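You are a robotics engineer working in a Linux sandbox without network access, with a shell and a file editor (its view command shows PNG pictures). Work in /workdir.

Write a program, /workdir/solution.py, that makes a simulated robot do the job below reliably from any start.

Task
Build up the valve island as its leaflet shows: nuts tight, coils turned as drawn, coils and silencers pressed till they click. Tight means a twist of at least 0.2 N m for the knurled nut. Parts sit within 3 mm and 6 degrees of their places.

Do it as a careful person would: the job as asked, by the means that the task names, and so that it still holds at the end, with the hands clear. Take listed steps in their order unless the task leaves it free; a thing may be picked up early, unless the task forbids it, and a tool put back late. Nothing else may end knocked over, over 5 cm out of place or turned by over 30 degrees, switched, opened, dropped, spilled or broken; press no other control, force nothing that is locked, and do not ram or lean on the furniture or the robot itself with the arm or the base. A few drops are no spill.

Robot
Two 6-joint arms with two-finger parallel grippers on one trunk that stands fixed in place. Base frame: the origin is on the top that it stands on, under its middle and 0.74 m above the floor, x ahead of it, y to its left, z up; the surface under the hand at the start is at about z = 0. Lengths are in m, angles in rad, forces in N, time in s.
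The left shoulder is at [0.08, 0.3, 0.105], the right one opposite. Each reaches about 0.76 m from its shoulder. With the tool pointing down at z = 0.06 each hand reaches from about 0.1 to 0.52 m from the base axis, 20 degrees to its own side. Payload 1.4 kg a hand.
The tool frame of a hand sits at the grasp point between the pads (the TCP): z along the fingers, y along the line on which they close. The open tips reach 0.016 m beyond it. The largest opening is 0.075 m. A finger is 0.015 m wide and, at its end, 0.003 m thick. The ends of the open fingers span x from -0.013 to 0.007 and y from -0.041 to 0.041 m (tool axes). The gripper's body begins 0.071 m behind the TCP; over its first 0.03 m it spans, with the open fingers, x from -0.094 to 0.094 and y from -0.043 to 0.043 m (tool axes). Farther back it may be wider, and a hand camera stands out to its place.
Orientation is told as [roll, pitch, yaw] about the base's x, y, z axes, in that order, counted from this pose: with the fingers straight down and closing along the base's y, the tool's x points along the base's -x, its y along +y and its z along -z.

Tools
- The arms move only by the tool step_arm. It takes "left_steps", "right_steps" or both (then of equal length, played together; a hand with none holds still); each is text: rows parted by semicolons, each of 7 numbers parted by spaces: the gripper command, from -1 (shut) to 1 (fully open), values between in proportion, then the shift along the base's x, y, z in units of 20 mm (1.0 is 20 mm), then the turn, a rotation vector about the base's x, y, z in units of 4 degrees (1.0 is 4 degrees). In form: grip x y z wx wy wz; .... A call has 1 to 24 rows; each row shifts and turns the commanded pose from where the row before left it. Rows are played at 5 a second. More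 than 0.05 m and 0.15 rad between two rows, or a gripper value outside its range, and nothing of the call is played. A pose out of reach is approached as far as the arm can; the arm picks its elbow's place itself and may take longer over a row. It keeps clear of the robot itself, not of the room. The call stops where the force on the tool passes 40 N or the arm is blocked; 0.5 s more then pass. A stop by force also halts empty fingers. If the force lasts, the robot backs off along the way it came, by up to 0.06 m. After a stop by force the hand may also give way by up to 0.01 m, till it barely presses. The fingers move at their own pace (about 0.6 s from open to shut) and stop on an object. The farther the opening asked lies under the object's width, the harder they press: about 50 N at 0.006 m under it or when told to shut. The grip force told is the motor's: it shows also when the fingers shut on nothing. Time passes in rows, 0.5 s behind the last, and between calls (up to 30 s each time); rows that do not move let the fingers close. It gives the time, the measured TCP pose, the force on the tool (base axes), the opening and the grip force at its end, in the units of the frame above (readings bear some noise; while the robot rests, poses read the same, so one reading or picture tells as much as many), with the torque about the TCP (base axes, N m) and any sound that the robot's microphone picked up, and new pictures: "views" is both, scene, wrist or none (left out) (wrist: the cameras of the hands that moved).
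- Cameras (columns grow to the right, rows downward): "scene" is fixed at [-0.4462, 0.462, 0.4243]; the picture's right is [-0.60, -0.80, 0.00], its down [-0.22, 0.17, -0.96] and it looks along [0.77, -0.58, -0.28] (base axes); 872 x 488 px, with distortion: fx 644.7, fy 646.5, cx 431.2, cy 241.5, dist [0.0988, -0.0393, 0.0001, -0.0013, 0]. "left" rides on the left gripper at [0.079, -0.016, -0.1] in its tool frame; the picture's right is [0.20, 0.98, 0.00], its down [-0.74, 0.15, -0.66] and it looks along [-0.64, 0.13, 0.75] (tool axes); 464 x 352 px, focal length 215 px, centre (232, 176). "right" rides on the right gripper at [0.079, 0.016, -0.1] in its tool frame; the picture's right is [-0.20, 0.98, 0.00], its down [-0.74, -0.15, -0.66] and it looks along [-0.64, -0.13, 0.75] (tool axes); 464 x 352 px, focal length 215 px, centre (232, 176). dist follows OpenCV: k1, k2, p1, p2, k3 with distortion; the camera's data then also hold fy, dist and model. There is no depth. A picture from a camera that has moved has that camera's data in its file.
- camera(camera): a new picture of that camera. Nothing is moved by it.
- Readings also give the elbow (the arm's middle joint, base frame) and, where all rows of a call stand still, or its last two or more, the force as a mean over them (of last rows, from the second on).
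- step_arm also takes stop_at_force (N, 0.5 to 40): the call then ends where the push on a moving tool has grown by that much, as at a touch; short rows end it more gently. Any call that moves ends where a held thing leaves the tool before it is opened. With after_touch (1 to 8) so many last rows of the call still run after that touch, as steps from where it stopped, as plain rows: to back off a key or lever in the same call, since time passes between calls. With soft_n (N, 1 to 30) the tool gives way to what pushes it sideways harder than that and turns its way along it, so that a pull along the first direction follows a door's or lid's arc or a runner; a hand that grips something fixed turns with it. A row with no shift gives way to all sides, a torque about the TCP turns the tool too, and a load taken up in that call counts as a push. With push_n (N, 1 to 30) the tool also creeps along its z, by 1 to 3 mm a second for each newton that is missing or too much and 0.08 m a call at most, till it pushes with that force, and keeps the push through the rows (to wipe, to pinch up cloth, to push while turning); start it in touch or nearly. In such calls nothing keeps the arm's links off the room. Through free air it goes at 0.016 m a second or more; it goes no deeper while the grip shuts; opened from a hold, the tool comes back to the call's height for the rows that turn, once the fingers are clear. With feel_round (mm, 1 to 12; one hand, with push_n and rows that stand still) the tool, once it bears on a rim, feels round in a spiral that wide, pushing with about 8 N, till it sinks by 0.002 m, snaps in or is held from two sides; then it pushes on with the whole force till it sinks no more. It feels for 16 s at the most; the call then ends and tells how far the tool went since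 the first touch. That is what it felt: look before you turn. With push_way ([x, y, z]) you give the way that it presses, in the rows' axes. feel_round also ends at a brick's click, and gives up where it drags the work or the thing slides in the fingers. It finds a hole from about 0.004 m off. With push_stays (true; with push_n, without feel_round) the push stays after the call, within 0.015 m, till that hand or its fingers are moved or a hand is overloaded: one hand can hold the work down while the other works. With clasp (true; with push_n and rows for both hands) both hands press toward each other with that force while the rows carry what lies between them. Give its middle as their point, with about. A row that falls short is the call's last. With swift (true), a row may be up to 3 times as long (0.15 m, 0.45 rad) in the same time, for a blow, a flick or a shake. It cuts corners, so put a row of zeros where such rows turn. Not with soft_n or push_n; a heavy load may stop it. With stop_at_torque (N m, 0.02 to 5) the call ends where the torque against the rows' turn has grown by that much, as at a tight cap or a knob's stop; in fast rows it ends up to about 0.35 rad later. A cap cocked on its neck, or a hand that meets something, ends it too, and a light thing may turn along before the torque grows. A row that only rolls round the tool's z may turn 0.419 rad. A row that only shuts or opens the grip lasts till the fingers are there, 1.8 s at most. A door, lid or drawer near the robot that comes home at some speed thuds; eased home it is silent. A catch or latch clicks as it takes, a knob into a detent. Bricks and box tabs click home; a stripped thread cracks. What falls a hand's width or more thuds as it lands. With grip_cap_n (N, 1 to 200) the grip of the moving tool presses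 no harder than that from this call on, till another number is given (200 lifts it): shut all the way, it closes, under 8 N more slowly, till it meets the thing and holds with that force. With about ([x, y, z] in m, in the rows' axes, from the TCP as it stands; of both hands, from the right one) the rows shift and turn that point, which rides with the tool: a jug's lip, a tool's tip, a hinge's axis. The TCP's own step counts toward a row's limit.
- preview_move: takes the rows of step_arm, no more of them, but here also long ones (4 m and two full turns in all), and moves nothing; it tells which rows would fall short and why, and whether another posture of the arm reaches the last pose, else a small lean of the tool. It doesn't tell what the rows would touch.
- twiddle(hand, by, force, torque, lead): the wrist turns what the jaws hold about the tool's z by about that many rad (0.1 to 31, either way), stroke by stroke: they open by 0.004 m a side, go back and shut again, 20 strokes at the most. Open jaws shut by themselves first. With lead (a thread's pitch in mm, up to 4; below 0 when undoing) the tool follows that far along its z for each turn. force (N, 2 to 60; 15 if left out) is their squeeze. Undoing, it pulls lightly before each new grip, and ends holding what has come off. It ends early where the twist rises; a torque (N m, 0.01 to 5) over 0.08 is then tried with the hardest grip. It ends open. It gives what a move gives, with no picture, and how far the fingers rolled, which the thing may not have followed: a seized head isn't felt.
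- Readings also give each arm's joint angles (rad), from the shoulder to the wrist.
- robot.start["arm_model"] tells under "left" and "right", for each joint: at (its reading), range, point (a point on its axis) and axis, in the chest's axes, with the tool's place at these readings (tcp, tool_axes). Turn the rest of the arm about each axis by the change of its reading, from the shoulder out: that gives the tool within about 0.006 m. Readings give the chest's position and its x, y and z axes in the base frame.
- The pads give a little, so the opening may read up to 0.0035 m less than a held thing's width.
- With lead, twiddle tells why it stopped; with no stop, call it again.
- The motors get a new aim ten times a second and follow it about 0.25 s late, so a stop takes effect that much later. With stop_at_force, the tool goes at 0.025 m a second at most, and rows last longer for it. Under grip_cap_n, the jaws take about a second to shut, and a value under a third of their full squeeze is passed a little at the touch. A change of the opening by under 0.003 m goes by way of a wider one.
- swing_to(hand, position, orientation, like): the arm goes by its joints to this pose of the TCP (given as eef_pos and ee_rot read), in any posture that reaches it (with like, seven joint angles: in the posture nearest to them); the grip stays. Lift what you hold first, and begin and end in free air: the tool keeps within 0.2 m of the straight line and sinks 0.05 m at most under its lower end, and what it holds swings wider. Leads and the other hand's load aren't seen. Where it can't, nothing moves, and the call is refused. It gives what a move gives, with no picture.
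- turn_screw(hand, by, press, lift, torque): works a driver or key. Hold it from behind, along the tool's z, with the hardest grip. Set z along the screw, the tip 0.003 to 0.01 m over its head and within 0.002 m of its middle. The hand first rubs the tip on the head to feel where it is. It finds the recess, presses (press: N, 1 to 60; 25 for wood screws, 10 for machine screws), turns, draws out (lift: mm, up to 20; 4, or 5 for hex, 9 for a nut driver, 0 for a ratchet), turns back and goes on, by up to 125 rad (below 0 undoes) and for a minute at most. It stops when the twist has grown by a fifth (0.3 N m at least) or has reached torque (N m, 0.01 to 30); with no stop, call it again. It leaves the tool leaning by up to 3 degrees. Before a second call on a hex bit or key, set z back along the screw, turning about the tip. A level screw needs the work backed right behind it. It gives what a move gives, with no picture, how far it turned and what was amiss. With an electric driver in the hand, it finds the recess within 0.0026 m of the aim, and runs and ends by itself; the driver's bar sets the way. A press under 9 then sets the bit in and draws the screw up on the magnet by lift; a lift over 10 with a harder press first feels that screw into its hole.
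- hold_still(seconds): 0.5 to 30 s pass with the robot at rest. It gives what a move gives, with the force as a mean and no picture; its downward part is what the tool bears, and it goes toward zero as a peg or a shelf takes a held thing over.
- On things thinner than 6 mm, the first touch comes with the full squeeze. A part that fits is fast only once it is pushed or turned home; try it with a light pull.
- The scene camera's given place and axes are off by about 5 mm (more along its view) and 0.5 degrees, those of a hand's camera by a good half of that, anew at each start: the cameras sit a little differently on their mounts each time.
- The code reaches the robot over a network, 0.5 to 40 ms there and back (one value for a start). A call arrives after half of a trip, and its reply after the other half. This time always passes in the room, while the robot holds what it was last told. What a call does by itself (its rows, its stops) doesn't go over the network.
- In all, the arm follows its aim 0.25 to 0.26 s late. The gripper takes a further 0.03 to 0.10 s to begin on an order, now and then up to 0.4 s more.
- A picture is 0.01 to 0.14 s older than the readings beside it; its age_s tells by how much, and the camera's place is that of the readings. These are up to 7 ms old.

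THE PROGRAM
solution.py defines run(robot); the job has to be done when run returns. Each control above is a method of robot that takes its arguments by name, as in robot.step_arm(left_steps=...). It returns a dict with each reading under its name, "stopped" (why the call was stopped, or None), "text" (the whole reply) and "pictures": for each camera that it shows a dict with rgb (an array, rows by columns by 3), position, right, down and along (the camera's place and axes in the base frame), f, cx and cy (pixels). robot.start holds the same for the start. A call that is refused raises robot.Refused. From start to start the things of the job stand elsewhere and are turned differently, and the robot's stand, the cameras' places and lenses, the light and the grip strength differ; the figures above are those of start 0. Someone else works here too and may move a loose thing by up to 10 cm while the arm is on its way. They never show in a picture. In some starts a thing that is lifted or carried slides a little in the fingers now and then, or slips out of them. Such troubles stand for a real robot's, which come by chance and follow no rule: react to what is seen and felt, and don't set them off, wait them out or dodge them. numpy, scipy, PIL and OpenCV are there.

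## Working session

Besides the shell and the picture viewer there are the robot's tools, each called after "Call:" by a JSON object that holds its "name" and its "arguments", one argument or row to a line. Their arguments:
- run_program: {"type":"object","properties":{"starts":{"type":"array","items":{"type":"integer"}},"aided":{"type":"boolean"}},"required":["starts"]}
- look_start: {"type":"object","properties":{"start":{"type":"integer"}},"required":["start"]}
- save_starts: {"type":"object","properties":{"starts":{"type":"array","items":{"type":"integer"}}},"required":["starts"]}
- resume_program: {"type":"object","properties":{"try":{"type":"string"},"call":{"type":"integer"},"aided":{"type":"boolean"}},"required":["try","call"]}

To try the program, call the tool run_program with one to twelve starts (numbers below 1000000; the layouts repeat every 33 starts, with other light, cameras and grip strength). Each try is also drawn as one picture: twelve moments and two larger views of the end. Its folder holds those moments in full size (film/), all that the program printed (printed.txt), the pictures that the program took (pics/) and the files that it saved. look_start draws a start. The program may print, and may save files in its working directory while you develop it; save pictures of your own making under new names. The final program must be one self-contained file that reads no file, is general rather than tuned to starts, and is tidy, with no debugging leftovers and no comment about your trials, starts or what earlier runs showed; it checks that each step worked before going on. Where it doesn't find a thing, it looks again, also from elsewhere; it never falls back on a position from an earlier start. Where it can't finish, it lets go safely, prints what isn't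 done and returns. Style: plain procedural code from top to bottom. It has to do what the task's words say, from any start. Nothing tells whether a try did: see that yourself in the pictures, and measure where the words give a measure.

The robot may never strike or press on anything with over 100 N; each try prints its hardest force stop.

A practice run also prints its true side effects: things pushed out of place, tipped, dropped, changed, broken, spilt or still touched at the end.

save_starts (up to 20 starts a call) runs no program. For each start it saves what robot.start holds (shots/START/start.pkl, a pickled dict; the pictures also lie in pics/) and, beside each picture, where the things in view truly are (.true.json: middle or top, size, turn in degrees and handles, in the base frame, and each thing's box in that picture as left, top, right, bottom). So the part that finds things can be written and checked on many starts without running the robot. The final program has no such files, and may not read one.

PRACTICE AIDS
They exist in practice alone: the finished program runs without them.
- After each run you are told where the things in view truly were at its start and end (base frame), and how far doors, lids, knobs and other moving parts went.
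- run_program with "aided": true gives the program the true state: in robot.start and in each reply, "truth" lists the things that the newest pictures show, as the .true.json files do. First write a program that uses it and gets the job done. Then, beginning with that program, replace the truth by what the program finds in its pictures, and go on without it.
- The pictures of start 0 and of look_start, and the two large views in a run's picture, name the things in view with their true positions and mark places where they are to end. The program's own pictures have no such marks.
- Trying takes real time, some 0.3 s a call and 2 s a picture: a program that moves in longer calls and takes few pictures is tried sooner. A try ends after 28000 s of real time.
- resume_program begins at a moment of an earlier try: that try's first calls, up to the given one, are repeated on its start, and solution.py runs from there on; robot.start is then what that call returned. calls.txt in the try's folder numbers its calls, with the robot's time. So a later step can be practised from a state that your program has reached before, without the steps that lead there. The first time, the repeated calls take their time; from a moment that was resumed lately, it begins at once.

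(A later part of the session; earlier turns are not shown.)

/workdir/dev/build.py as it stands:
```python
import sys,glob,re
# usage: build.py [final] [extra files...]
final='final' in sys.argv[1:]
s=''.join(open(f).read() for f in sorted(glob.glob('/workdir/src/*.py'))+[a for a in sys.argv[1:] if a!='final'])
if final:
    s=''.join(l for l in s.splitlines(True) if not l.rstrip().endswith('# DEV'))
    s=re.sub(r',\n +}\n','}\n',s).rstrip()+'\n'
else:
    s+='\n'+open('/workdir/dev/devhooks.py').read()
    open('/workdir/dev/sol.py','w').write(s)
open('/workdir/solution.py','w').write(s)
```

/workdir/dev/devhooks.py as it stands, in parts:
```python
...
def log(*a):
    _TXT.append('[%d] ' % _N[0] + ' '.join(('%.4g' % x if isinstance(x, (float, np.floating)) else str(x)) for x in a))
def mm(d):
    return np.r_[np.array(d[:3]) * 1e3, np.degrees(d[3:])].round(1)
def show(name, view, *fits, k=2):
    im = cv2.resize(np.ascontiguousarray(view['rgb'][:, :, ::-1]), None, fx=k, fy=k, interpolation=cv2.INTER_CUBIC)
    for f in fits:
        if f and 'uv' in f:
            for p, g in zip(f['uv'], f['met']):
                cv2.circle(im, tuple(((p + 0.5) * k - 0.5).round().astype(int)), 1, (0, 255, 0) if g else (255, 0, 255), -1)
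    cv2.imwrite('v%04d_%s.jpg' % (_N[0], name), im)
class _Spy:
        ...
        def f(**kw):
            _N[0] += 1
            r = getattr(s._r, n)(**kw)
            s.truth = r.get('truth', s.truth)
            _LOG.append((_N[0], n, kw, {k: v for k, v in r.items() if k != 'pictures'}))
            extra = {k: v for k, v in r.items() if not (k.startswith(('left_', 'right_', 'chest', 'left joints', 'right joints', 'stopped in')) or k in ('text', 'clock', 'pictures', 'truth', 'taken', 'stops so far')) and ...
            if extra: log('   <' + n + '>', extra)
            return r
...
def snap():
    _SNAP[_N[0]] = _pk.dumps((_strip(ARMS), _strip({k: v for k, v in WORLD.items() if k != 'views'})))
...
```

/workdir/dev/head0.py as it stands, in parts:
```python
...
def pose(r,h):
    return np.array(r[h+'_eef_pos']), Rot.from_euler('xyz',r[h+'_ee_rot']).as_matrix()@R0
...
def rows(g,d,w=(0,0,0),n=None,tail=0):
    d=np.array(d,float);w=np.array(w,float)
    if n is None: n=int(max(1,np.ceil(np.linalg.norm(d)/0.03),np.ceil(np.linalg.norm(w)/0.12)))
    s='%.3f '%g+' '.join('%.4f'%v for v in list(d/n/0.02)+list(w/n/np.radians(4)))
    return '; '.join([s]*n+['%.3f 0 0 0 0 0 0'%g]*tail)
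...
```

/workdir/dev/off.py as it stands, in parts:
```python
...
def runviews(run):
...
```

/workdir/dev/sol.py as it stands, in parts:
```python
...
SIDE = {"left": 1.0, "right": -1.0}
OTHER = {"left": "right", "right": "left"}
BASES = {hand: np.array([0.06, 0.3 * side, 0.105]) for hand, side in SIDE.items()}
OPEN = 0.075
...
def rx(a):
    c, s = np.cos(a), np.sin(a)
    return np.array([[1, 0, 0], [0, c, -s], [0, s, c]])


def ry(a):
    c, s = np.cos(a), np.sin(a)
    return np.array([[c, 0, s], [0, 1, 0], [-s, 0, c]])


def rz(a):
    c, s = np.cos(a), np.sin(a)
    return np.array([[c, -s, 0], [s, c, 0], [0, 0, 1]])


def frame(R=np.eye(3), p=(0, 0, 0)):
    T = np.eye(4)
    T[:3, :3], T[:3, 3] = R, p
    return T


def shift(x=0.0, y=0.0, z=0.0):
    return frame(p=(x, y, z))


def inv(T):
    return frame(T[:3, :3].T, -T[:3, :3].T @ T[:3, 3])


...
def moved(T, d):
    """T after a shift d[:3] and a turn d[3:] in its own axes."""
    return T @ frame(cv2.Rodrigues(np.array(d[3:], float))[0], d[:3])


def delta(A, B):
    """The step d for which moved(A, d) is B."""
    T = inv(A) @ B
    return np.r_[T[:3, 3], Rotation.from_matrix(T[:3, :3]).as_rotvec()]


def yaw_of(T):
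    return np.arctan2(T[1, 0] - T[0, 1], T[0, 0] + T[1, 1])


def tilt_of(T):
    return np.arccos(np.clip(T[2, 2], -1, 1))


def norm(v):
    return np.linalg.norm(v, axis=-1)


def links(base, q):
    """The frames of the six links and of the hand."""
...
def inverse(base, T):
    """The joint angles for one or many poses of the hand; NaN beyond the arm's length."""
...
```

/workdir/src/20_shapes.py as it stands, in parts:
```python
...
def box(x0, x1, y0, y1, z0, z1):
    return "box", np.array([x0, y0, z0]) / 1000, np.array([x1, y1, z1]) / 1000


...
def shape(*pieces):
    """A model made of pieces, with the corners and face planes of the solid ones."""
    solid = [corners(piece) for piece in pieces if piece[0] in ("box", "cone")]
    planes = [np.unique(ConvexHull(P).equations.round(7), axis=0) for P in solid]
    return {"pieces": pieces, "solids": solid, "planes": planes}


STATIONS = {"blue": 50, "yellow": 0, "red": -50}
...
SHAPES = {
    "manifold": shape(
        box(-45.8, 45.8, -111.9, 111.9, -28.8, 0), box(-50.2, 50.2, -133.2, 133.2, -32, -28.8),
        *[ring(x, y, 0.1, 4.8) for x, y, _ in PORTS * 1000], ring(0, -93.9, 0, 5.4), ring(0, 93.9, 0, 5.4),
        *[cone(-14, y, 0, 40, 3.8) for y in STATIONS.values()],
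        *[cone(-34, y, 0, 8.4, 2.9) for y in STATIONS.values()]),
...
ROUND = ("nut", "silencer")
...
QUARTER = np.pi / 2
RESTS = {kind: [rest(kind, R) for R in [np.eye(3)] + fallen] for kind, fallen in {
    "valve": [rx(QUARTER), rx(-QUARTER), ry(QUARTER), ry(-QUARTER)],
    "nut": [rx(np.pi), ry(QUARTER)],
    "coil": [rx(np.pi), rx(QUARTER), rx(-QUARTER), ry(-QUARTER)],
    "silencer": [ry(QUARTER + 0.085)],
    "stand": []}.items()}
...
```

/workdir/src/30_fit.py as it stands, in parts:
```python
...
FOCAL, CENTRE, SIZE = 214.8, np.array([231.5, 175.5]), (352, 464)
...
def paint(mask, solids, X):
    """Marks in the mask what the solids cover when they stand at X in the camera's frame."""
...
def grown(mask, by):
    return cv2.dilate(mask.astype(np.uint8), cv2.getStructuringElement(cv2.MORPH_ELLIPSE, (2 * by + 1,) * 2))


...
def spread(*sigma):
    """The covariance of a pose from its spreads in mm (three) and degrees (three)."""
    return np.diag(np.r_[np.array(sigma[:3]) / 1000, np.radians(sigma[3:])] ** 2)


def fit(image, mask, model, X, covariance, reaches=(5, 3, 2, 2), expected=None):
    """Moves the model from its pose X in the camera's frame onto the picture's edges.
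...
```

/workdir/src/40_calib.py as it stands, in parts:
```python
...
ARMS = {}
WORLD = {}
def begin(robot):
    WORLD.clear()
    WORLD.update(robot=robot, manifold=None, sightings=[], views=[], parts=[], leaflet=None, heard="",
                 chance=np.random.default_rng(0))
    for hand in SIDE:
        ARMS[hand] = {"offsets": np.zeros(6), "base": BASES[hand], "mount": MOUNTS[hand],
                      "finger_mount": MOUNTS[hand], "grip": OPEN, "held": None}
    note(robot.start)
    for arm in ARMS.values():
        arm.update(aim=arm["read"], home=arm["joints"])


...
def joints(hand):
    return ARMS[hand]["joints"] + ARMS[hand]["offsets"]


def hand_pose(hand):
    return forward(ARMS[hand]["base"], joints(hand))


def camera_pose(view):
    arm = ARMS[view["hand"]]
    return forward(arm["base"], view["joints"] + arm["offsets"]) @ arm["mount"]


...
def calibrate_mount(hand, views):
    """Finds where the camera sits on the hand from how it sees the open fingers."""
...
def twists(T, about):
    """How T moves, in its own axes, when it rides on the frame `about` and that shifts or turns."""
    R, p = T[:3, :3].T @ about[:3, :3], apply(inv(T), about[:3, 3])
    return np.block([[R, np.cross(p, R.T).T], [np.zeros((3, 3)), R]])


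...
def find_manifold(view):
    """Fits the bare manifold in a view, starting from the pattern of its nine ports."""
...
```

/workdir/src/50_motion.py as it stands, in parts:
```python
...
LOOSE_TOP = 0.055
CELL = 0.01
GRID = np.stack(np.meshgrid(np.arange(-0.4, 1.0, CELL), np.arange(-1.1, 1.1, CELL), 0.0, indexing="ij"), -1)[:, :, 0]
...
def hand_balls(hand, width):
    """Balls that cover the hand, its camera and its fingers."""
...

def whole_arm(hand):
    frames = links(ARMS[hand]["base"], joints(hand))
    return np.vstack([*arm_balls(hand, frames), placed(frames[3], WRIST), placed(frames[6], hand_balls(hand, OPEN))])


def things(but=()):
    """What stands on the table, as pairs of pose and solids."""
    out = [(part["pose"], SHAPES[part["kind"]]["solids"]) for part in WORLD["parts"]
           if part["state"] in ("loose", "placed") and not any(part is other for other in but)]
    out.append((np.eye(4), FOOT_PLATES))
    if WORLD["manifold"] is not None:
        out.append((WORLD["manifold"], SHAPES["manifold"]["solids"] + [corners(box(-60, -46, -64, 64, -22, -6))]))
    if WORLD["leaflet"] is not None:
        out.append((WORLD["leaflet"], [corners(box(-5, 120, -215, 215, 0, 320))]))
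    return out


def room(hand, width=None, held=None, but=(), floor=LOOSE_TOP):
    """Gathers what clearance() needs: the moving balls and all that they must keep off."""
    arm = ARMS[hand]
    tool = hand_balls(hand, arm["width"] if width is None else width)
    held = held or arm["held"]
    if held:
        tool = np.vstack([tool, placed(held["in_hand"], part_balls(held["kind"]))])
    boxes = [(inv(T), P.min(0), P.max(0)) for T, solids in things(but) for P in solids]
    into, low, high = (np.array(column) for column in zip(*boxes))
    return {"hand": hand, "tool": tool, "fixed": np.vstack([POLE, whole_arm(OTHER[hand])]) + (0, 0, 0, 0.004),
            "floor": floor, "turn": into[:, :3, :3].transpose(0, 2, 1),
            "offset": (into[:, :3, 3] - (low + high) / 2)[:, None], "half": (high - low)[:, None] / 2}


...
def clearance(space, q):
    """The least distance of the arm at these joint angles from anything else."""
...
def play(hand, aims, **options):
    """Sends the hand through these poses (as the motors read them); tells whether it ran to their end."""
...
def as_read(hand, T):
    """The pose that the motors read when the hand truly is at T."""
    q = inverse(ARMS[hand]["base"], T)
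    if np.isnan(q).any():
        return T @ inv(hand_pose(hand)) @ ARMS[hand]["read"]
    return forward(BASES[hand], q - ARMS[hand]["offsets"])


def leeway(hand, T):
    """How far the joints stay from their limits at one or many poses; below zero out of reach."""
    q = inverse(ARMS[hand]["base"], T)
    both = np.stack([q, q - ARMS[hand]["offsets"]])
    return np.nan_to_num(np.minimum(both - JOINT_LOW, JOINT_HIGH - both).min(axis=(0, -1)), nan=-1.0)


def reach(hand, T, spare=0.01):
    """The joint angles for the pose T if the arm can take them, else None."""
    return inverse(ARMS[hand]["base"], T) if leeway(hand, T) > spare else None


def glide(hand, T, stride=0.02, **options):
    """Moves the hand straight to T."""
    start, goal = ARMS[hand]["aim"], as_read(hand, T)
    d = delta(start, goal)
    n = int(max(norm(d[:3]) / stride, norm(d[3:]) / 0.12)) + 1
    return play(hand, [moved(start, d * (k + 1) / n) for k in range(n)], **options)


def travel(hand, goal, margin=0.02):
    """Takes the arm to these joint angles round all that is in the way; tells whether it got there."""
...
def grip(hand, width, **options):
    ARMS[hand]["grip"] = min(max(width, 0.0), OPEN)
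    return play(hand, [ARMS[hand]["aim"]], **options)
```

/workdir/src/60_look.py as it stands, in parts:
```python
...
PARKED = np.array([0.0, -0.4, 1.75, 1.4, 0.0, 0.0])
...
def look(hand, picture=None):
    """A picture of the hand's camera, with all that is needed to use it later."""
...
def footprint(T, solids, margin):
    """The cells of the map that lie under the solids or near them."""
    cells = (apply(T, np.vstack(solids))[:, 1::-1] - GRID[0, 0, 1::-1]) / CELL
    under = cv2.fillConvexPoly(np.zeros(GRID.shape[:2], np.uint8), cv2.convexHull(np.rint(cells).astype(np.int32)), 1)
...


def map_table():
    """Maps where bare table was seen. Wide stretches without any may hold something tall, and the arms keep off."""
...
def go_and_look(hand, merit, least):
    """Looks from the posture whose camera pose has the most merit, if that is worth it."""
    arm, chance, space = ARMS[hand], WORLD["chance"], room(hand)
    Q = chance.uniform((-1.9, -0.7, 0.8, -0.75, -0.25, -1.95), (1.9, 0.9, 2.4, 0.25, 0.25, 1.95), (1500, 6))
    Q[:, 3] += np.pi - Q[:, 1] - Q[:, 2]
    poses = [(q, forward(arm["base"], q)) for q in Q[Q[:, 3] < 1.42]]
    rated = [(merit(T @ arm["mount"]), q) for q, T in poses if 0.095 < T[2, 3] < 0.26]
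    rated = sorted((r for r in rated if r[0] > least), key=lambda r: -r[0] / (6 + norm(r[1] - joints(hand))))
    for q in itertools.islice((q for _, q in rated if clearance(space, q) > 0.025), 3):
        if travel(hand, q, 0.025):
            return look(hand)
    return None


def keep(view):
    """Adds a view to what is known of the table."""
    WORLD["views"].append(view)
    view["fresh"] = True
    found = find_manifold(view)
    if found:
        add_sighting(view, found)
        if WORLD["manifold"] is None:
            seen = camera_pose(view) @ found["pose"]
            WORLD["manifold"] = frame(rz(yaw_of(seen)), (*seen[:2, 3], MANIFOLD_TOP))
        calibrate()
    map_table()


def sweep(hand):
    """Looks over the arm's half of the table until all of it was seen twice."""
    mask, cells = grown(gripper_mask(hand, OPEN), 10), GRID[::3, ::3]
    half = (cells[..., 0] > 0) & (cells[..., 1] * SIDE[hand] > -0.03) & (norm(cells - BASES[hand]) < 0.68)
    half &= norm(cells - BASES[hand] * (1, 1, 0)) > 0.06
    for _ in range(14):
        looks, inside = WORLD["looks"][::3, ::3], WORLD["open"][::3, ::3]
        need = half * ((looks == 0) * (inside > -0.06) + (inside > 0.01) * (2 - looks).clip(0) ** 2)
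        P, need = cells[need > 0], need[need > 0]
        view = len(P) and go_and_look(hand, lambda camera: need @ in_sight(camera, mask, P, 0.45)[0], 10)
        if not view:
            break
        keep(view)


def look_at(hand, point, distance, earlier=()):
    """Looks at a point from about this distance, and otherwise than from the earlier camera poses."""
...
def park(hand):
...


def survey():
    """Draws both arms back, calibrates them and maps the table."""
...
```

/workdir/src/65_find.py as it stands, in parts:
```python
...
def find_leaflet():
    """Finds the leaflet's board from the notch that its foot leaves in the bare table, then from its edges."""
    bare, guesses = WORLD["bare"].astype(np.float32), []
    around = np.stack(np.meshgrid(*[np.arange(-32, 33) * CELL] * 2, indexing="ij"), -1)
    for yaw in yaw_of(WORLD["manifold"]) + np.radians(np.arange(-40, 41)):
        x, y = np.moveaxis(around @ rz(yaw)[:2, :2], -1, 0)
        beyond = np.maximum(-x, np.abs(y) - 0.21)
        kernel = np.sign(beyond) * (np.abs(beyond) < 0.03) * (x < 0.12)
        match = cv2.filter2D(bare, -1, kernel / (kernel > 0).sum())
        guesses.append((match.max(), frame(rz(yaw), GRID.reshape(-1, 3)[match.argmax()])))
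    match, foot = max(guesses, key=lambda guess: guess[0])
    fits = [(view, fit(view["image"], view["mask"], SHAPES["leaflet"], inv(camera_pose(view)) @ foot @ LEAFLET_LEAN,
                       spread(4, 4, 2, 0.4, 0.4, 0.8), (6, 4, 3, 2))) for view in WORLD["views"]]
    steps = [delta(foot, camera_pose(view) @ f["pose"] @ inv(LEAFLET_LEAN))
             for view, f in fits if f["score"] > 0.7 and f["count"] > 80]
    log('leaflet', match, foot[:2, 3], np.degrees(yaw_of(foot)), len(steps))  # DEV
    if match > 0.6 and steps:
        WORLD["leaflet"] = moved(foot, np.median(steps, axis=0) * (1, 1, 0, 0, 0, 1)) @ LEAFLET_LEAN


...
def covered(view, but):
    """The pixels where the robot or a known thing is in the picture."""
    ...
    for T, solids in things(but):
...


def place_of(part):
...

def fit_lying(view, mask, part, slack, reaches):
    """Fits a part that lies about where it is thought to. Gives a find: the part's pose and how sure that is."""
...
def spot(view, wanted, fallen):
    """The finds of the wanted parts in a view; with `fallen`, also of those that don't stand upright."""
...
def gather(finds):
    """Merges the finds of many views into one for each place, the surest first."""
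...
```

```bash
cd /workdir && python3 - <<'E'
p='src/50_motion.py';s=open(p).read()
s=s.replace('box(-5, 120, -215, 215, 0, 320)','box(-9, 120, -220, 220, 0, 320)')
s=s.replace('''def whole_arm(hand):
    frames = links(ARMS[hand]["base"], joints(hand))''','''def whole_arm(hand, q=None):
    frames = links(ARMS[hand]["base"], joints(hand) if q is None else q)''')
s=s.replace('''def room(hand, width=None, held=None, but=(), floor=LOOSE_TOP):
    """Gathers what clearance() needs: the moving balls and all that they must keep off."""
    arm = ARMS[hand]
    tool = hand_balls(hand, arm["width"] if width is None else width)
    held = held or arm["held"]
''','''def room(hand, width=None, but=(), floor=LOOSE_TOP, other=None):
    """Gathers what clearance() needs: the moving balls and all that they must keep off."""
    arm, held = ARMS[hand], ARMS[hand]["held"]
    tool = hand_balls(hand, max(arm["width"], arm["grip"]) if width is None else width)
''')
s=s.replace('whole_arm(OTHER[hand])]) + (0, 0, 0, 0.004)','whole_arm(OTHER[hand], other)]) + (0, 0, 0, 0.004)')
s=s.replace('''def reach(hand, T, spare=0.01):
    """The joint angles for the pose T if the arm can take them, else None."""
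    return inverse(ARMS[hand]["base"], T) if leeway(hand, T) > spare else None
''','''def posture(hand, T):
    return inverse(ARMS[hand]["base"], T)
''')
open(p,'w').write(s)
p='src/65_find.py';s=open(p).read()
s=s.replace('if match > 0.6 and steps:','if match > 0.6 and len(steps) > 3:')
s+='''def take_stock(views, fallen):
    """Gives each part whose place isn't known the surest find of its sort that is not another part."""
    lost = [part for part in WORLD["parts"] if part["state"] == "lost"]
    for find in gather([find for view in views for find in spot(view, lost, fallen)]):
        taken = any(norm(place_of(part) - place_of(find)) < 0.022 for part in WORLD["parts"] if part["state"] == "loose")
        part = next((part for part in lost if part["state"] == "lost" and alike(part, find)), None)
        if part and not taken and find["weight"] > 0.9 and find["sure"] > 0.58:
            part.update(state="loose", pose=find["pose"])
            log('FOUND', part['colour'], part['kind'], place_of(part) * 1e3, 'tilt', np.degrees(tilt_of(part['pose'])), find['weight'], find['sure'])  # DEV


def alike(a, b):
    return (a["kind"], a["colour"]) == (b["kind"], b["colour"])


def search(part):
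    """Looks for a lost part: first round its last place, then over the whole table. Tells whether it was found."""
    views = []
    if part["pose"] is not None:
        last = place_of(part) * (1, 1, 0)
        hand = min(SIDE, key=lambda hand: norm(BASES[hand] - last))
        park(OTHER[hand])
        for aside in ((0, 0, 0), (0, 0, 0), (0.08, 0, 0), (0, 0.08, 0), (-0.08, 0, 0), (0, -0.08, 0)):
            views += filter(None, [look_at(hand, last + aside, 0.24, [camera_pose(view) for view in views])])
            if len(views) > 1:
                take_stock(views, True)
            if part["state"] == "loose":
                return True
    for view in WORLD["views"]:
        view["fresh"] = False
    map_table()
    for hand in SIDE:
        park(OTHER[hand])
        sweep(hand)
    take_stock([view for view in WORLD["views"] if view["fresh"]], True)
    return part["state"] == "loose"


'''
open(p,'w').write(s)
p='src/60_look.py';s=open(p).read()
s=s.replace('''    arm, chance, space = ARMS[hand], WORLD["chance"], room(hand)
''','''    ARMS[hand]["grip"] = OPEN
    arm, chance, space = ARMS[hand], WORLD["chance"], room(hand)
''')
s=s.replace('''    found = find_manifold(view)
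    if found:''','''    found = all(part["state"] != "placed" for part in WORLD["parts"]) and find_manifold(view)
    if found:''')
s=s.replace('''        sweep(hand)
        park(hand)
    for hand in SIDE:
        calibrate_mount(hand, [view for''','''        sweep(hand)
        park(hand)
    for hand in SIDE if WORLD["manifold"] is not None else ():
        calibrate_mount(hand, [view for''')
open(p,'w').write(s)
E
cat > src/70_plan.py <<'E'
# ---------------------------------------------------------------- choosing grasps

PINCH = shift(-0.002, 0, 0.008)
MOST_LEAN = np.radians(53)
NEAR, HOVER = 0.025, 0.065
GAPE = 0.018
ENTRY = {"valve": 0.040, "nut": 0.012, "coil": 0.0235, "silencer": 0.0115}


def grasps(centre, width, turns, cost=0.0, leans=np.arange(-180, 180, 7.5)):
    """Poses of the hand that pinch a part at this point (mm), along the y axes of the turns."""
    return [{"pose": frame(R @ ry(lean), np.array(centre) / 1000) @ PINCH, "width": width / 1000, "cost": cost}
            for R in turns for lean in np.radians(leans)]


ACROSS, ALONG, UPRIGHT = [np.eye(3), rz(np.pi)], [rz(QUARTER), rz(-QUARTER)], [rx(QUARTER), rx(-QUARTER)]
GRASPS = {
    "valve": grasps((-10, 0, 16), 28, ACROSS) + grasps((6, 0, 14), 27.7, UPRIGHT)
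    + grasps((28, 0, 42.5), 9.8, [rz(a) for a in np.radians(np.arange(0, 360, 30))], 2.0, np.arange(-52, 1, 6.5)),
    "nut": grasps((0, 0, 10.5), 26, ACROSS[:1]) + grasps((0, 0, 13.5), 26, ACROSS[:1], 0.4)
    + grasps((0, 0, 8), 15.8, UPRIGHT, 0.4),
    "coil": grasps((0, 0, 16), 27.8, ACROSS) + grasps((0, 0, 13), 27.8, ACROSS, 0.2)
    + grasps((8, 0, 13), 45.7, ALONG, 0.7) + grasps((0, 0, 13), 25.8, UPRIGHT, 0.4),
    "silencer": grasps((0, 0, 28), 16, ACROSS[:1]),
}


def above(hand, T, height):
    """A pose this high over T, drawn toward the shoulder or away from it if the arm needs that; else None."""
    inward = (BASES[hand] - T[:3, 3])[:2]
    poses = (shift(*(by * inward / norm(inward)), height) @ T for by in (0, 0.015, 0.03, -0.03, 0.045, 0.06))
    return next((pose for pose in poses if leeway(hand, pose) > 0.025), None)


def elbow_room(space, T, near, hover):
    """The least clearance of the arm on its way down to T; below zero also where that is out of reach."""
    hand = space["hand"]
    poses = [T, shift(z=near / 2) @ T, shift(z=near) @ T, above(hand, T, hover)]
    if poses[-1] is None or leeway(hand, np.array(poses)).min() < 0.005:
        return -1.0
    return min(clearance(space, posture(hand, pose)) for pose in poses)


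def grasp_room(hand, part, width):
    return room(hand, width + GAPE, [part], -0.003, PARKED)


def spins(kind):
    """The turns about its own axis that leave a part the same."""
    return [frame(rz(a)) for a in np.radians(np.arange(0, 360 if kind in ROUND else 1, 15))]


def grasp_costs(kind, poses, lift):
    """How awkward each grasp is for a part at each pose, by pose, hand, grasp and spin."""
    costs = np.full((len(poses), 2, len(GRASPS[kind]), len(spins(kind))), np.inf, np.float32)
    for (g, grasp), (s, spin) in itertools.product(enumerate(GRASPS[kind]), enumerate(spins(kind))):
        up = poses[:, 2] @ spin @ grasp["pose"]
        fits = (up[:, 2] > np.cos(MOST_LEAN)) & (np.abs(up[:, 1]) < 0.14)
        for h, hand in enumerate(SIDE if fits.any() else ()):
            T = poses[fits] @ spin @ grasp["pose"]
            spare = np.minimum(leeway(hand, T), leeway(hand, shift(z=lift) @ T))
            cost = grasp["cost"] + 5 * (1 - up[fits, 2]) + 0.03 / spare.clip(0.01)
            costs[fits, h, g, s] = np.where(spare > 0.02, cost, np.inf)
    return costs


def stopovers(part):
    """Poses on free table at which the part could be set down, to be gripped anew."""
    free = WORLD["bare"].copy()
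    for T, solids in things([part]):
        free &= ~footprint(T, solids, CELL)
    gap = cv2.distanceTransform(free.astype(np.uint8), cv2.DIST_L2, 5) * CELL
    places = GRID[(gap > (0.055 if part["kind"] == "valve" else 0.035)) & (GRID[..., 0] > 0.1)
                  & (norm(GRID - (0.06, 0, 0)) < 0.52)]
    if not len(places):
        return []
    chance, rests = WORLD["chance"], RESTS[part["kind"]][:1 if tilt_of(part["pose"]) < 0.3 else None]
    return [frame(rz(chance.uniform(-np.pi, np.pi)), place) @ rests[k % len(rests)]
            for k, place in enumerate(chance.choice(places, 400 if part["kind"] in ROUND else 1500))]


def cheapest_chain(costs, toll):
    """The cheapest way from pose 0 to pose 1 as moves (from, grasp, to), given the costs by pose and grasp."""
    to_go, choices = np.where(np.arange(len(costs)) == 1, 0, np.inf).astype(np.float32), []
    for _ in range(4):
        onward = costs + to_go[:, None]
        total = costs + onward.min(0) + toll
        choices.append((total.argmin(1), onward.argmin(0)))
        to_go = np.minimum(to_go, total.min(1))
    chain, at = [], 0
    for grasp_at, goal_of in reversed(choices):
        if at != 1:
            chain.append((at, grasp_at[at], goal_of[grasp_at[at]]))
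            at = chain[-1][2]
    return to_go[0], chain


def plan(part, seat, between_poses=()):
    """The first move of the best way to bring a part to its seat, by way of these poses if need be; else None."""
    kind, hands = part["kind"], list(SIDE)
    poses = np.array([part["pose"], WORLD["manifold"] @ seat, *between_poses])
    costs = grasp_costs(kind, poses, NEAR)
    costs[1] = 2 * grasp_costs(kind, poses[1:2], ENTRY[kind] + 0.008)[0]
    costs = costs.reshape(len(poses), -1, costs.shape[-1])
    useful = np.flatnonzero(np.isfinite(costs).any(axis=(0, 2)))
    costs, checked, spaces = costs[:, useful], set(), {}
    least = costs.min(2)
    for _ in range(3000 if len(useful) else 0):
        total, chain = cheapest_chain(least, 4.0 if kind == "silencer" else 2.0)
        if not np.isfinite(total):
            break
        moves, known = [], len(checked)
        for start, g, goal in chain:
            hand, grasp = hands[useful[g] // len(GRASPS[kind])], GRASPS[kind][useful[g] % len(GRASPS[kind])]
            if (hand, grasp["width"]) not in spaces:
                spaces[hand, grasp["width"]] = grasp_room(hand, part, grasp["width"])
            ends = []
            for p in (start, goal):
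                s = costs[p, g].argmin()
                ends.append(poses[p] @ spins(kind)[s])
                if (p, g, s) not in checked:
                    checked.add((p, g, s))
                    T = ends[-1] @ grasp["pose"]
                    heights = (ENTRY[kind] + 0.008, ENTRY[kind] + 0.028) if p == 1 else (NEAR, HOVER)
                    gap = elbow_room(spaces[hand, grasp["width"]], T, *heights)
                    costs[p, g, s] += 0.005 / (gap - 0.002) if gap > 0.004 else np.inf
                    costs[p, g, s] += sum(h == hand and norm(delta(T, F) * (20, 20, 20, 1, 1, 1)) < 0.4
                                          for h, F in WORLD["failed"])
                    least[p, g] = costs[p, g].min()
            moves.append({"part": part, "hand": hand, "grasp": grasp["pose"], "width": grasp["width"],
                          "start": ends[0], "goal": ends[1], "last": goal == 1, "cost": total})
        if len(checked) == known:
            return moves[0]
    return None


def next_move(parts, seat):
    """The move to begin with, for whichever of these parts gets to the seat most easily."""
    moves = list(filter(None, (plan(part, seat) for part in parts)))
    if all(move["cost"] > 5.5 for move in moves):
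        moves += filter(None, (plan(part, seat, stopovers(part)) for part in parts))
    return min(moves, key=lambda move: move["cost"], default=None)


E
cat > src/80_handle.py <<'E'
# ---------------------------------------------------------------- picking up and setting down

def see_again(view, part):
    """Corrects a loose part's pose from a close view; tells whether it lies about where it was thought to."""
    mask = covered(view, [part])
    find = max((fit_lying(view, mask, dict(part, pose=shift(x, y) @ part["pose"]), 5, reaches)
                for x, y, reaches in [(0, 0, (4, 3, 2, 2))] + [(x, y, (9, 7, 5, 3, 2, 2)) for x in (-0.007, 0, 0.007)
                                                               for y in (-0.007, 0, 0.007)]), key=lambda f: f["sure"])
    log('  again', part['kind'], mm(delta(part['pose'], find['pose'])), 'sure', find['sure'], 'like', find['like'], 'seen', find['fit']['seen']); show('again', view, find['fit'])  # DEV
    if find["sure"] > 0.5:
        part["pose"] = find["pose"]
    return find["sure"] > 0.5


def holds(hand, width):
    return -0.005 < ARMS[hand]["width"] - width < 0.0025


def fit_held(view):
    """Finds how the held part sits in the fingers, also if it has slid; tells whether it is seen there."""
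    arm = ARMS[view["hand"]]
    part, into = arm["held"], inv(arm["mount"])
    lever = twists(part["gripped"], inv(PINCH))
    roll = 1.5 if part["kind"] == "silencer" else 0.5

    def fit_from(start, expected, slack):
        covariance = lever @ spread(slack, 0.5, slack, roll, 2 * slack, 0.5) @ lever.T
        return fit(view["image"], view["mask"], SHAPES[part["kind"]], into @ start, covariance, (6, 4, 3, 2, 2),
                   into @ expected)

    found = fit_from(part["in_hand"], part["gripped"], 1.0)
    if found["score"] < 0.8:
        starts = [inv(PINCH) @ frame(ry(a), (x, 0, z)) @ PINCH @ part["gripped"]
                  for a in (-0.25, 0, 0.25) for x in (-0.005, 0, 0.005) for z in (-0.009, -0.004, 0, 0.004)]
        slid = max((fit_from(start, start, 4.0) for start in starts), key=lambda f: f["score"])
        if slid["score"] > max(0.5, found["score"] + 0.12):
            found, part["gripped"] = slid, arm["mount"] @ slid["pose"]
            log('  SLID')  # DEV
    log('  held', mm(delta(inv(arm['mount'] @ found['pose']), inv(part['in_hand']))), found['score'], found['count']); view['fit'] = found  # DEV
    part["in_hand"] = arm["mount"] @ found["pose"]
    return found["score"] > 0.4


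def let_go(hand, width, state):
    """Opens the fingers; what they held is then in this state."""
    arm = ARMS[hand]
    if arm["held"]:
        arm["held"].update(state=state, pose=hand_pose(hand) @ arm["held"]["in_hand"])
    arm["held"] = None
    grip(hand, width + GAPE, grip_cap_n=200)


def rise(hand, T, near, hover):
    """Lifts the hand from wherever it is over T, first straight up."""
    here = hand_pose(hand)
    low = shift(z=max(0.0, T[2, 3] + near - here[2, 3])) @ here
    high = above(hand, low, max(0.0, T[2, 3] + hover - low[2, 3]))
    glide(hand, low, 0.008)
    if high is not None:
        glide(hand, high)


def fly_over(hand, T, height):
    goal = above(hand, T, height)
    return goal is not None and park(OTHER[hand]) and travel(hand, posture(hand, goal))


def pick(move):
    """Picks a part up, looking again on the way down; tells whether the hand has it."""
    hand, part, grasp, width = (move[key] for key in ("hand", "part", "grasp", "width"))
    arm, part["pose"] = ARMS[hand], move["start"]
    arm["grip"], T = max(0.06, width + GAPE), part["pose"] @ grasp
    if not fly_over(hand, T, HOVER):
        return False
    for height in (NEAR, 0.0, 0.0, None):
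        if not see_again(look(hand), part):
            part["state"] = "lost"
            break
        T = part["pose"] @ grasp
        off = delta(hand_pose(hand), T)
        if norm(off[:3]) < (0.004 if height is None else 0.0018):
            grip(hand, 0.0)
            if holds(hand, width):
                part["in_hand"] = part["gripped"] = moved(np.eye(4), off * (1, 0, 1, 0, 1, 0)) @ inv(grasp)
                arm["held"], part["state"] = part, "held"
            else:
                grip(hand, width + GAPE)
            break
        arm["grip"] = width + GAPE
        if (height is None or elbow_room(grasp_room(hand, part, width), T, NEAR, HOVER) < 0
                or not glide(hand, shift(z=height) @ T, 0.008, stop_at_force=25)):
            break
    rise(hand, T, NEAR, HOVER)
    return still_held(hand, width)


def still_held(hand, width):
    """Tells whether the part is still in the fingers; if it has slipped out, its place is unknown."""
    if ARMS[hand]["held"] and ARMS[hand]["width"] < 0.003:
        log('  SLIPPED')  # DEV
        let_go(hand, width, "lost")
    return ARMS[hand]["held"] is not None


def set_down(hand, pose, width):
    """Stands the held part on the table at this pose."""
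    part = ARMS[hand]["held"]
    arrived = fly_over(hand, pose @ inv(part["in_hand"]), HOVER)
    if not still_held(hand, width) or not arrived:
        return False
    fit_held(look(hand))
    T = pose @ inv(part["in_hand"])
    if glide(hand, shift(z=NEAR) @ T, 0.01) and glide(hand, shift(z=0.004) @ T, 0.005, stop_at_force=20):
        push(hand, 3, 6)
    if still_held(hand, width):
        log('  down', mm(delta(T, hand_pose(hand))))  # DEV
        let_go(hand, width, "loose")
        part["pose"] = pose
    rise(hand, T, NEAR, HOVER)
    return part["state"] == "loose"


def push(hand, force, rows, **options):
    """Presses straight down with this force for so many rows."""
    play(hand, [ARMS[hand]["aim"]] * rows, push_n=force, push_way=[0, 0, -1], **options)
    ARMS[hand]["aim"] = ARMS[hand]["read"]


# ---------------------------------------------------------------- fitting parts to the island

THREAD_START, LEAD = 0.0074, 0.000195


def shifted_piece(piece, by):
    if piece[0] == "box":
        return "box", piece[1] + by, piece[2] + by
    return (piece[0], *np.add(piece[1:], (*by, by[2], 0, 0) if piece[0] == "cone" else (*by, 0)))


def fit_island(view, seat, mask, but=None):
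    """The manifold's pose in the camera's frame, from its edges and those of the parts on it."""
    pieces = [shifted_piece(piece, part["seat"][:3, 3]) for part in WORLD["parts"]
              if part["state"] == "placed" and part is not but for piece in SHAPES[part["kind"]]["pieces"]]
    model, lever = shape(*SHAPES["manifold"]["pieces"], *pieces), twists(np.eye(4), seat)
    expected = inv(camera_pose(view)) @ WORLD["manifold"]
    covariance = lever @ spread(1.5, 1.5, 1.0, 0.4, 0.4, 0.4) @ lever.T
    found = max((fit(view["image"], mask, model, expected @ shift(x, y), covariance, (5, 3, 2, 2), expected)
                 for x, y in ((0, 0), (0.003, 0), (-0.003, 0), (0, 0.003), (0, -0.003))), key=lambda f: f["score"])
    log('  island', mm(delta(expected @ seat, found['pose'] @ seat)), found['score'], found['count']); show('island', view, found, view.get('fit'))  # DEV
    return found["pose"] if found["score"] > 0.5 and found["count"] > 50 else expected


def line_up(hand, seat, height):
    """Brings the held part this high over its seat by eye. Gives the hand's pose for the seated part, or None."""
    arm, part = ARMS[hand], ARMS[hand]["held"]
    T = WORLD["manifold"] @ seat @ inv(part["in_hand"])
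    for attempt in range(5):
        if leeway(hand, shift(z=height) @ T) < 0:
            return None
        play(hand, [as_read(hand, shift(z=height + z) @ T) for z in (0.004, 0.004, 0.002, 0)])
        view = look(hand)
        if not fit_held(view):
            return None
        X = inv(arm["mount"]) @ part["in_hand"]
        mask = view["mask"] | grown(paint(np.zeros(SIZE, np.uint8), SHAPES[part["kind"]]["solids"], X), 3)
        error = delta(X, fit_island(view, seat, mask) @ seat @ shift(z=height)) * (1, 1, 1, 1, 1, part["kind"] not in ROUND)
        log('  error', mm(error))  # DEV
        T = moved(T @ part["in_hand"], error * (1.0 if attempt == 0 else 0.7)) @ inv(part["in_hand"])
        if norm(error[:2]) < 0.0006 and abs(error[2]) < 0.002 and norm(error[3:]) < 0.025:
            break
    return T


def lower_in(hand, T, kind):
    """Lowers the lined-up part onto its seat, feeling for the hole if it stalls; tells whether it went home."""
    rests_at = THREAD_START if kind == "nut" else 0.0
    WORLD["heard"] = ""

    def short():
        return hand_pose(hand)[2, 3] - T[2, 3] - rests_at

    glide(hand, shift(z=rests_at) @ T, 0.002, stop_at_force=14)
    log('  lowered', short() * 1e3, WORLD['heard'])  # DEV
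    if short() > max(0.0025, (ENTRY[kind] - rests_at) / 2):
        push(hand, 12, 4, feel_round=3)
        log('  FELT', mm(delta(T, hand_pose(hand))), WORLD['heard'])  # DEV
        glide(hand, shift(z=-max(0.0, short())) @ hand_pose(hand), 0.002, stop_at_force=14)
    push(hand, {"valve": 8, "nut": 4}.get(kind, 18), 6)
    log('  pushed', short() * 1e3, WORLD['heard'], ARMS[hand]['force'])  # DEV
    return short() < 0.0025 if kind in ("valve", "nut") else "snap" in WORLD["heard"]


def put_on(move, seat):
    """Carries the held part to its seat and sets it in; tells whether that worked."""
    hand, part, width, kind = move["hand"], move["part"], move["width"], move["part"]["kind"]
    heights = ENTRY[kind] + 0.008, ENTRY[kind] + 0.028
    T = move["goal"] @ inv(part["in_hand"])
    arrived = fly_over(hand, T, heights[1])
    if not still_held(hand, width) or not arrived or not fit_held(look(hand)):
        return False
    for _ in range(3):
        T = move["goal"] @ inv(part["in_hand"])
        glide(hand, shift(z=heights[0]) @ T, 0.01)
        lined_up = line_up(hand, inv(WORLD["manifold"]) @ move["goal"], ENTRY[kind] + 0.004)
        if lined_up is not None and lower_in(hand, lined_up, kind):
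            let_go(hand, width, "placed")
            part.update(seat=seat, pose=WORLD["manifold"] @ seat)
        rise(hand, T, *heights)
        if lined_up is None or not still_held(hand, width):
            break
    return part["state"] == "placed"


def off_seat(view, part, height=0.0):
    """How far a placed part is seen to be from its seat, or None if it is not seen there."""
    kind, camera = part["kind"], camera_pose(view)
    own = grown(paint(np.zeros(SIZE, np.uint8), SHAPES[kind]["solids"], inv(camera) @ part["pose"] @ shift(z=height)), 5)
    island, mask = fit_island(view, part["seat"], view["mask"] | own, part), np.zeros(SIZE, np.uint8)
    for other in WORLD["parts"]:
        if other["state"] == "placed" and other["seat"][2, 3] >= part["seat"][2, 3] and other is not part:
            if norm(place_of(other) - camera[:3, 3]) < norm(place_of(part) - camera[:3, 3]):
                paint(mask, SHAPES[other["kind"]]["solids"], island @ other["seat"])
    X = island @ part["seat"]
    found = max((fit(view["image"], view["mask"] | grown(mask, 2), SHAPES[kind], X @ shift(z=z),
                     spread(0.3, 0.3, 3, 1, 1, 0.01 if kind in ROUND else 4), (4, 3, 2, 2))
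                 for z in (0, 0.003, 0.006, 0.009, 0.012)), key=lambda f: f["score"])
    log('  OFF SEAT', kind, mm(delta(X, found['pose'])), found['score'], found['count']); show('seat', view, found)  # DEV
    return delta(X, found["pose"]) if found["score"] > 0.45 else None


def sits(off):
    return off is not None and norm(off[:3]) < 0.002 and norm(off[3:]) < np.radians(4.5)


# ---------------------------------------------------------------- tightening a nut

def best_stroke(part):
    """The hand, the grasp and the span of turns (high to low) with which a nut on its stud is best turned."""
    options = []
    for hand, lean in itertools.product(SIDE, (0, -0.15, 0.15, -0.3, -0.45)):
        grasp = frame(ry(lean), (0, 0, 0.0105 + 0.007 * abs(lean))) @ PINCH
        space, (x, y, _) = room(hand, 0.034, [part], 0.0, PARKED), part["pose"][:3, 3] - BASES[hand]

        def free(a):
            T = part["pose"] @ frame(rz(a)) @ grasp
            return (leeway(hand, np.array([T, shift(z=0.01) @ T])).min() > 0.06
                    and clearance(space, posture(hand, shift(z=0.003) @ T)) > 0.005)

        turns = np.arctan2(y, x) - yaw_of(part["pose"]) + np.linspace(1.7, -1.7, 35)
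        for span in (list(run) for ok, run in itertools.groupby(turns, free) if ok):
            if len(span) > 4:
                entry = max(span, key=lambda a: elbow_room(space, part["pose"] @ frame(rz(a), (0, 0, 0.015)) @ grasp,
                                                           0.008, 0.035) - 0.001 * abs(a - np.mean(span)))
                options.append((len(span) * (1 - 1.5 * abs(lean)), hand, grasp, span[0], span[-1], entry))
    return max(options, key=lambda option: option[0])[1:] if options else None


def tighten(part):
    """Runs a nut down its stud stroke by stroke and twists it tight; tells whether it is down and tight."""
    stroke = best_stroke(part)
    if stroke is None:
        return False
    hand, grasp, first, last, entry = stroke
    arm, axis = ARMS[hand], part["pose"]
    log('  strokes', hand, first, last, entry, np.degrees(tilt_of(grasp)))  # DEV

    def angle():
        return entry + yaw_of(inv(axis @ frame(rz(entry))) @ hand_pose(hand) @ inv(grasp))

    def turn(to, step, lead=0.0, **options):
        start = angle()
        turns = np.linspace(start, to, int(abs(to - start) / step) + 2)[1:]
        return play(hand, [as_read(hand, axis @ frame(rz(a), (0, 0, max(0.0, height + (a - start) * lead))) @ grasp)
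                           for a in turns], **options)

    arm["grip"], T = 0.045, axis @ frame(rz(entry)) @ grasp
    if not fly_over(hand, T, 0.05):
        return False
    glide(hand, shift(z=0.025) @ T)
    off, tight = off_seat(look(hand), part, THREAD_START), False
    if off is not None:
        arm["grip"], height = 0.034, np.clip(off[2], 0.0, THREAD_START)
        glide(hand, shift(z=height) @ T, 0.005, stop_at_force=25)
        for _ in range(int(55 / (first - last)) + 2):
            turn(first, 0.135)
            grip(hand, 0.0, grip_cap_n=30)
            if not holds(hand, 0.026):
                break
            snug = not turn(last, 0.135, LEAD, stop_at_torque=0.2) or arm["torque"][2] > 0.16
            height = max(0.0, height - (first - angle()) * LEAD)
            log('  stroke', snug, height * 1e3, angle(), arm['torque'], arm['force'])  # DEV
            if snug:
                grip(hand, 0.034)
                turn(min(first, entry + 0.2), 0.135)
                grip(hand, 0.0, grip_cap_n=45)
                turn(angle() - 0.4, 0.05)
                tight = arm["torque"][2] > 0.32
                log('  TWIST', arm['torque'], arm['force'], arm['width'])  # DEV
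            grip(hand, 0.034)
            if tight:
                break
        grip(hand, 0.036, grip_cap_n=200)
        turn(entry, 0.135)
    glide(hand, shift(z=0.025) @ T, 0.008)
    part["off"] = off_seat(look(hand), part)
    rise(hand, T, 0.025, 0.05)
    return tight and sits(part["off"])


E
cat > src/90_run.py <<'E'
# ---------------------------------------------------------------- the job

def leaflet_steps():
    """What goes where on the manifold, in the leaflet's order."""
    steps = [("valve", colour, (0, y, 0), colour + " valve") for colour, y in STATIONS.items()]
    steps += [("nut", "grey", (-14, y, 28), "nut of the %s valve" % colour) for colour, y in STATIONS.items()]
    steps += [("coil", "grey", (28, y, 28), "coil of the %s valve" % colour) for colour, y in STATIONS.items()]
    steps += [("silencer", "yellow", (0, 94 * side, -11.5), hand + " silencer") for hand, side in SIDE.items()]
    return [{"kind": kind, "colour": colour, "seat": shift(*np.array(at) / 1000), "name": name}
            for kind, colour, at, name in steps]


def install(step):
    """Brings a part of the step's sort onto its seat; tells whether it sits there."""
    for _ in range(14):
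        parts = [part for part in WORLD["parts"] if alike(part, step) and part["state"] != "placed"]
        for part in parts:
            if part["state"] == "lost":
                search(part)
        move = next_move([part for part in parts if part["state"] == "loose"], step["seat"])
        if move is None:
            return False
        hand, part = move["hand"], move["part"]
        log('MOVE', step['name'], hand, 'cost', move['cost'], 'last', move['last'], 'from', place_of(part) * 1e3, 'to', move['goal'][:3, 3] * 1e3, 'w', move['width'], 'lean', np.degrees(np.arcsin(-(move['start'] @ move['grasp'])[2, 0]))); snap()  # DEV
        if not pick(move):
            WORLD["failed"].append((hand, move["start"] @ move["grasp"]))
        elif not (put_on(move, step["seat"]) if move["last"] else set_down(hand, move["goal"], move["width"])):
            WORLD["failed"].append((hand, move["goal"] @ move["grasp"]))
            if ARMS[hand]["held"]:
                set_down(hand, move["start"], move["width"])
        elif move["last"]:
            if step["kind"] == "nut":
                return tighten(part) or tighten(part)
            return sits(off_seat(look(hand), part)) or True
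    return False


def run(robot):
    begin(robot)
    steps = leaflet_steps()
    WORLD["parts"] = [{"kind": step["kind"], "colour": step["colour"], "state": "lost", "pose": None}
                      for step in steps + [{"kind": "stand", "colour": "grey"}]]
    survey()
    find_leaflet()
    map_table()
    take_stock(WORLD["views"], False)
    while steps and install(steps[0]):
        steps.pop(0)
    for hand in SIDE:
        park(hand)
    print("Not done: " + ", ".join(step["name"] for step in steps) if steps else "The valve island is built.")
E
sed -i 's/leaflet=None, heard="",/leaflet=None, heard="", failed=[],/' src/40_calib.py
python3 dev/build.py && cd dev && cat > t11.py <<'E'
from t8 import *
import time,sys
def dry():
    WORLD['failed']=[]
    for step in leaflet_steps():
        out=[]
        for k in range(5):
            t0=time.time();m=next_move([p for p in WORLD['parts'] if alike(p,step) and p['state']=='loose'],step['seat'])
            if m is None: out.append('NONE');break
            out.append('%s c%.1f w%.0f lean%.0f %s t%.1f'%(m['hand'][0],m['cost'],m['width']*1e3,np.degrees(np.arcsin(-(m['start']@m['grasp'])[2,0])),(place_of(m['part'])[:2]*1e3).round(),time.time()-t0))
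            m['part']['pose']=m['goal']
            if m['last']:
                m['part'].update(state='placed',seat=step['seat'],pose=WORLD['manifold']@step['seat'])
                if step['kind']=='nut': b=best_stroke(m['part']);out.append('stroke %s %.1f lean %.0f'%(b[0],b[2]-b[3],np.degrees(tilt_of(b[1]))) if b else 'NOSTROKE')
                break
        print('  ',step['kind'],' | '.join(out))
if __name__=='__main__':
  for run in sys.argv[1:]:
    st,V=runviews(run);WORLD['views']=list(V.values());print(run)
    for v in V.values(): v['fresh']=True
    WORLD["parts"] = [{"kind": step["kind"], "colour": step["colour"], "state": "lost", "pose": None} for step in leaflet_steps() + [{"kind": "stand", "colour": "grey"}]]
    find_leaflet();map_table();take_stock(WORLD['views'],False);dry()
E
python3 t11.py 010_start0 011_start7 011_start6 011_start8
```

```text
010_start0
   valve l c4.8 w28 lean-8 [154. 207.] t0.1
   valve l c5.8 w28 lean-22 [129.  15.] t0.8
   valve r c7.0 w28 lean0 [ 151. -155.] t5.3 | r c3.8 w28 lean-0 [ 310. -370.] t0.1
   nut r c4.3 w26 lean-0 [ 227. -420.] t6.8 | stroke right 3.4 lean 0
   nut r c4.3 w26 lean-0 [ 399. -194.] t4.4 | stroke right 3.4 lean 0
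   nut r c4.4 w26 lean-0 [  52. -143.] t2.1 | stroke right 3.4 lean 0
   coil r c3.4 w28 lean-0 [ 165. -525.] t0.3
   coil r c3.8 w28 lean-0 [ 415. -327.] t0.3
   coil r c4.4 w28 lean-15 [ 406. -109.] t0.1
   silencer l c6.0 w16 lean-0 [409.  75.] t7.9
   silencer NONE
011_start7
   valve l c3.6 w28 lean-0 [ 61. 469.] t0.1
   valve l c3.8 w28 lean-0 [283. 647.] t0.1
   valve l c4.0 w28 lean-0 [389. 288.] t0.1
   nut l c4.4 w26 lean-0 [ 185. -104.] t5.2 | stroke left 3.4 lean 0
   nut l c4.5 w26 lean0 [391. 192.] t3.5 | stroke left 3.4 lean 0
   nut l c4.5 w26 lean0 [ 242. -151.] t1.6 | stroke left 3.4 lean 0
   coil l c3.3 w28 lean-0 [377.  62.] t0.4
   coil l c4.0 w28 lean-7 [381. -52.] t0.3
   coil l c7.0 w28 lean-0 [81. 86.] t10.8 | l c3.8 w28 lean-0 [230. 470.] t0.1
   silencer l c5.2 w16 lean0 [293. 384.] t1.8
   silencer l c5.2 w16 lean-0 [156. 369.] t0.9
011_start6
   valve l c9.5 w28 lean-15 [562. 265.] t6.4 | l c5.4 w28 lean-15 [330. 270.] t0.1
   valve l c11.8 w28 lean-45 [697. 214.] t1.6 | l c4.3 w28 lean-7 [190. -70.] t0.1
   valve l c4.1 w28 lean-0 [389. 187.] t0.1
   nut l c6.0 w26 lean-15 [281. -43.] t12.8 | stroke left 2.6 lean 17
   nut l c5.2 w26 lean-0 [307. 171.] t3.9 | stroke left 3.4 lean 9
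   nut l c4.8 w26 lean0 [474. 192.] t1.8 | stroke left 3.4 lean 0
   coil l c5.1 w28 lean-23 [244.  35.] t0.3
   coil r c7.8 w28 lean0 [119.  -9.] t29.4 | l c4.6 w28 lean-15 [220. -60.] t0.2
   coil l c7.4 w28 lean-0 [261. 114.] t18.9 | l c4.1 w28 lean-7 [320. 250.] t0.1
   silencer r c13.7 w16 lean-30 [582. -34.] t26.0 | l c7.5 w16 lean-22 [340. -40.] t14.0
   silencer r c7.8 w16 lean-23 [518. -68.] t1.4
011_start8
   valve l c3.6 w28 lean-0 [154. 622.] t0.1
   valve l c7.2 w28 lean-0 [279. 652.] t3.1 | l c3.8 w28 lean-0 [180.  80.] t0.1
   valve l c3.8 w28 lean0 [137. 534.] t0.1
   nut l c4.4 w26 lean-0 [364. 299.] t4.9 | stroke left 3.4 lean 0
   nut l c4.4 w26 lean-0 [246. -44.] t2.9 | stroke left 3.4 lean 0
   nut l c4.4 w26 lean0 [247. -91.] t1.4 | stroke left 3.4 lean 0
   coil l c3.4 w28 lean-0 [183. -82.] t0.3
   coil l c3.9 w28 lean-0 [319. -33.] t0.2
   coil l c5.1 w28 lean-8 [112. 182.] t0.1
   silencer l c5.2 w16 lean-0 [190. 382.] t1.4
   silencer NONE
```

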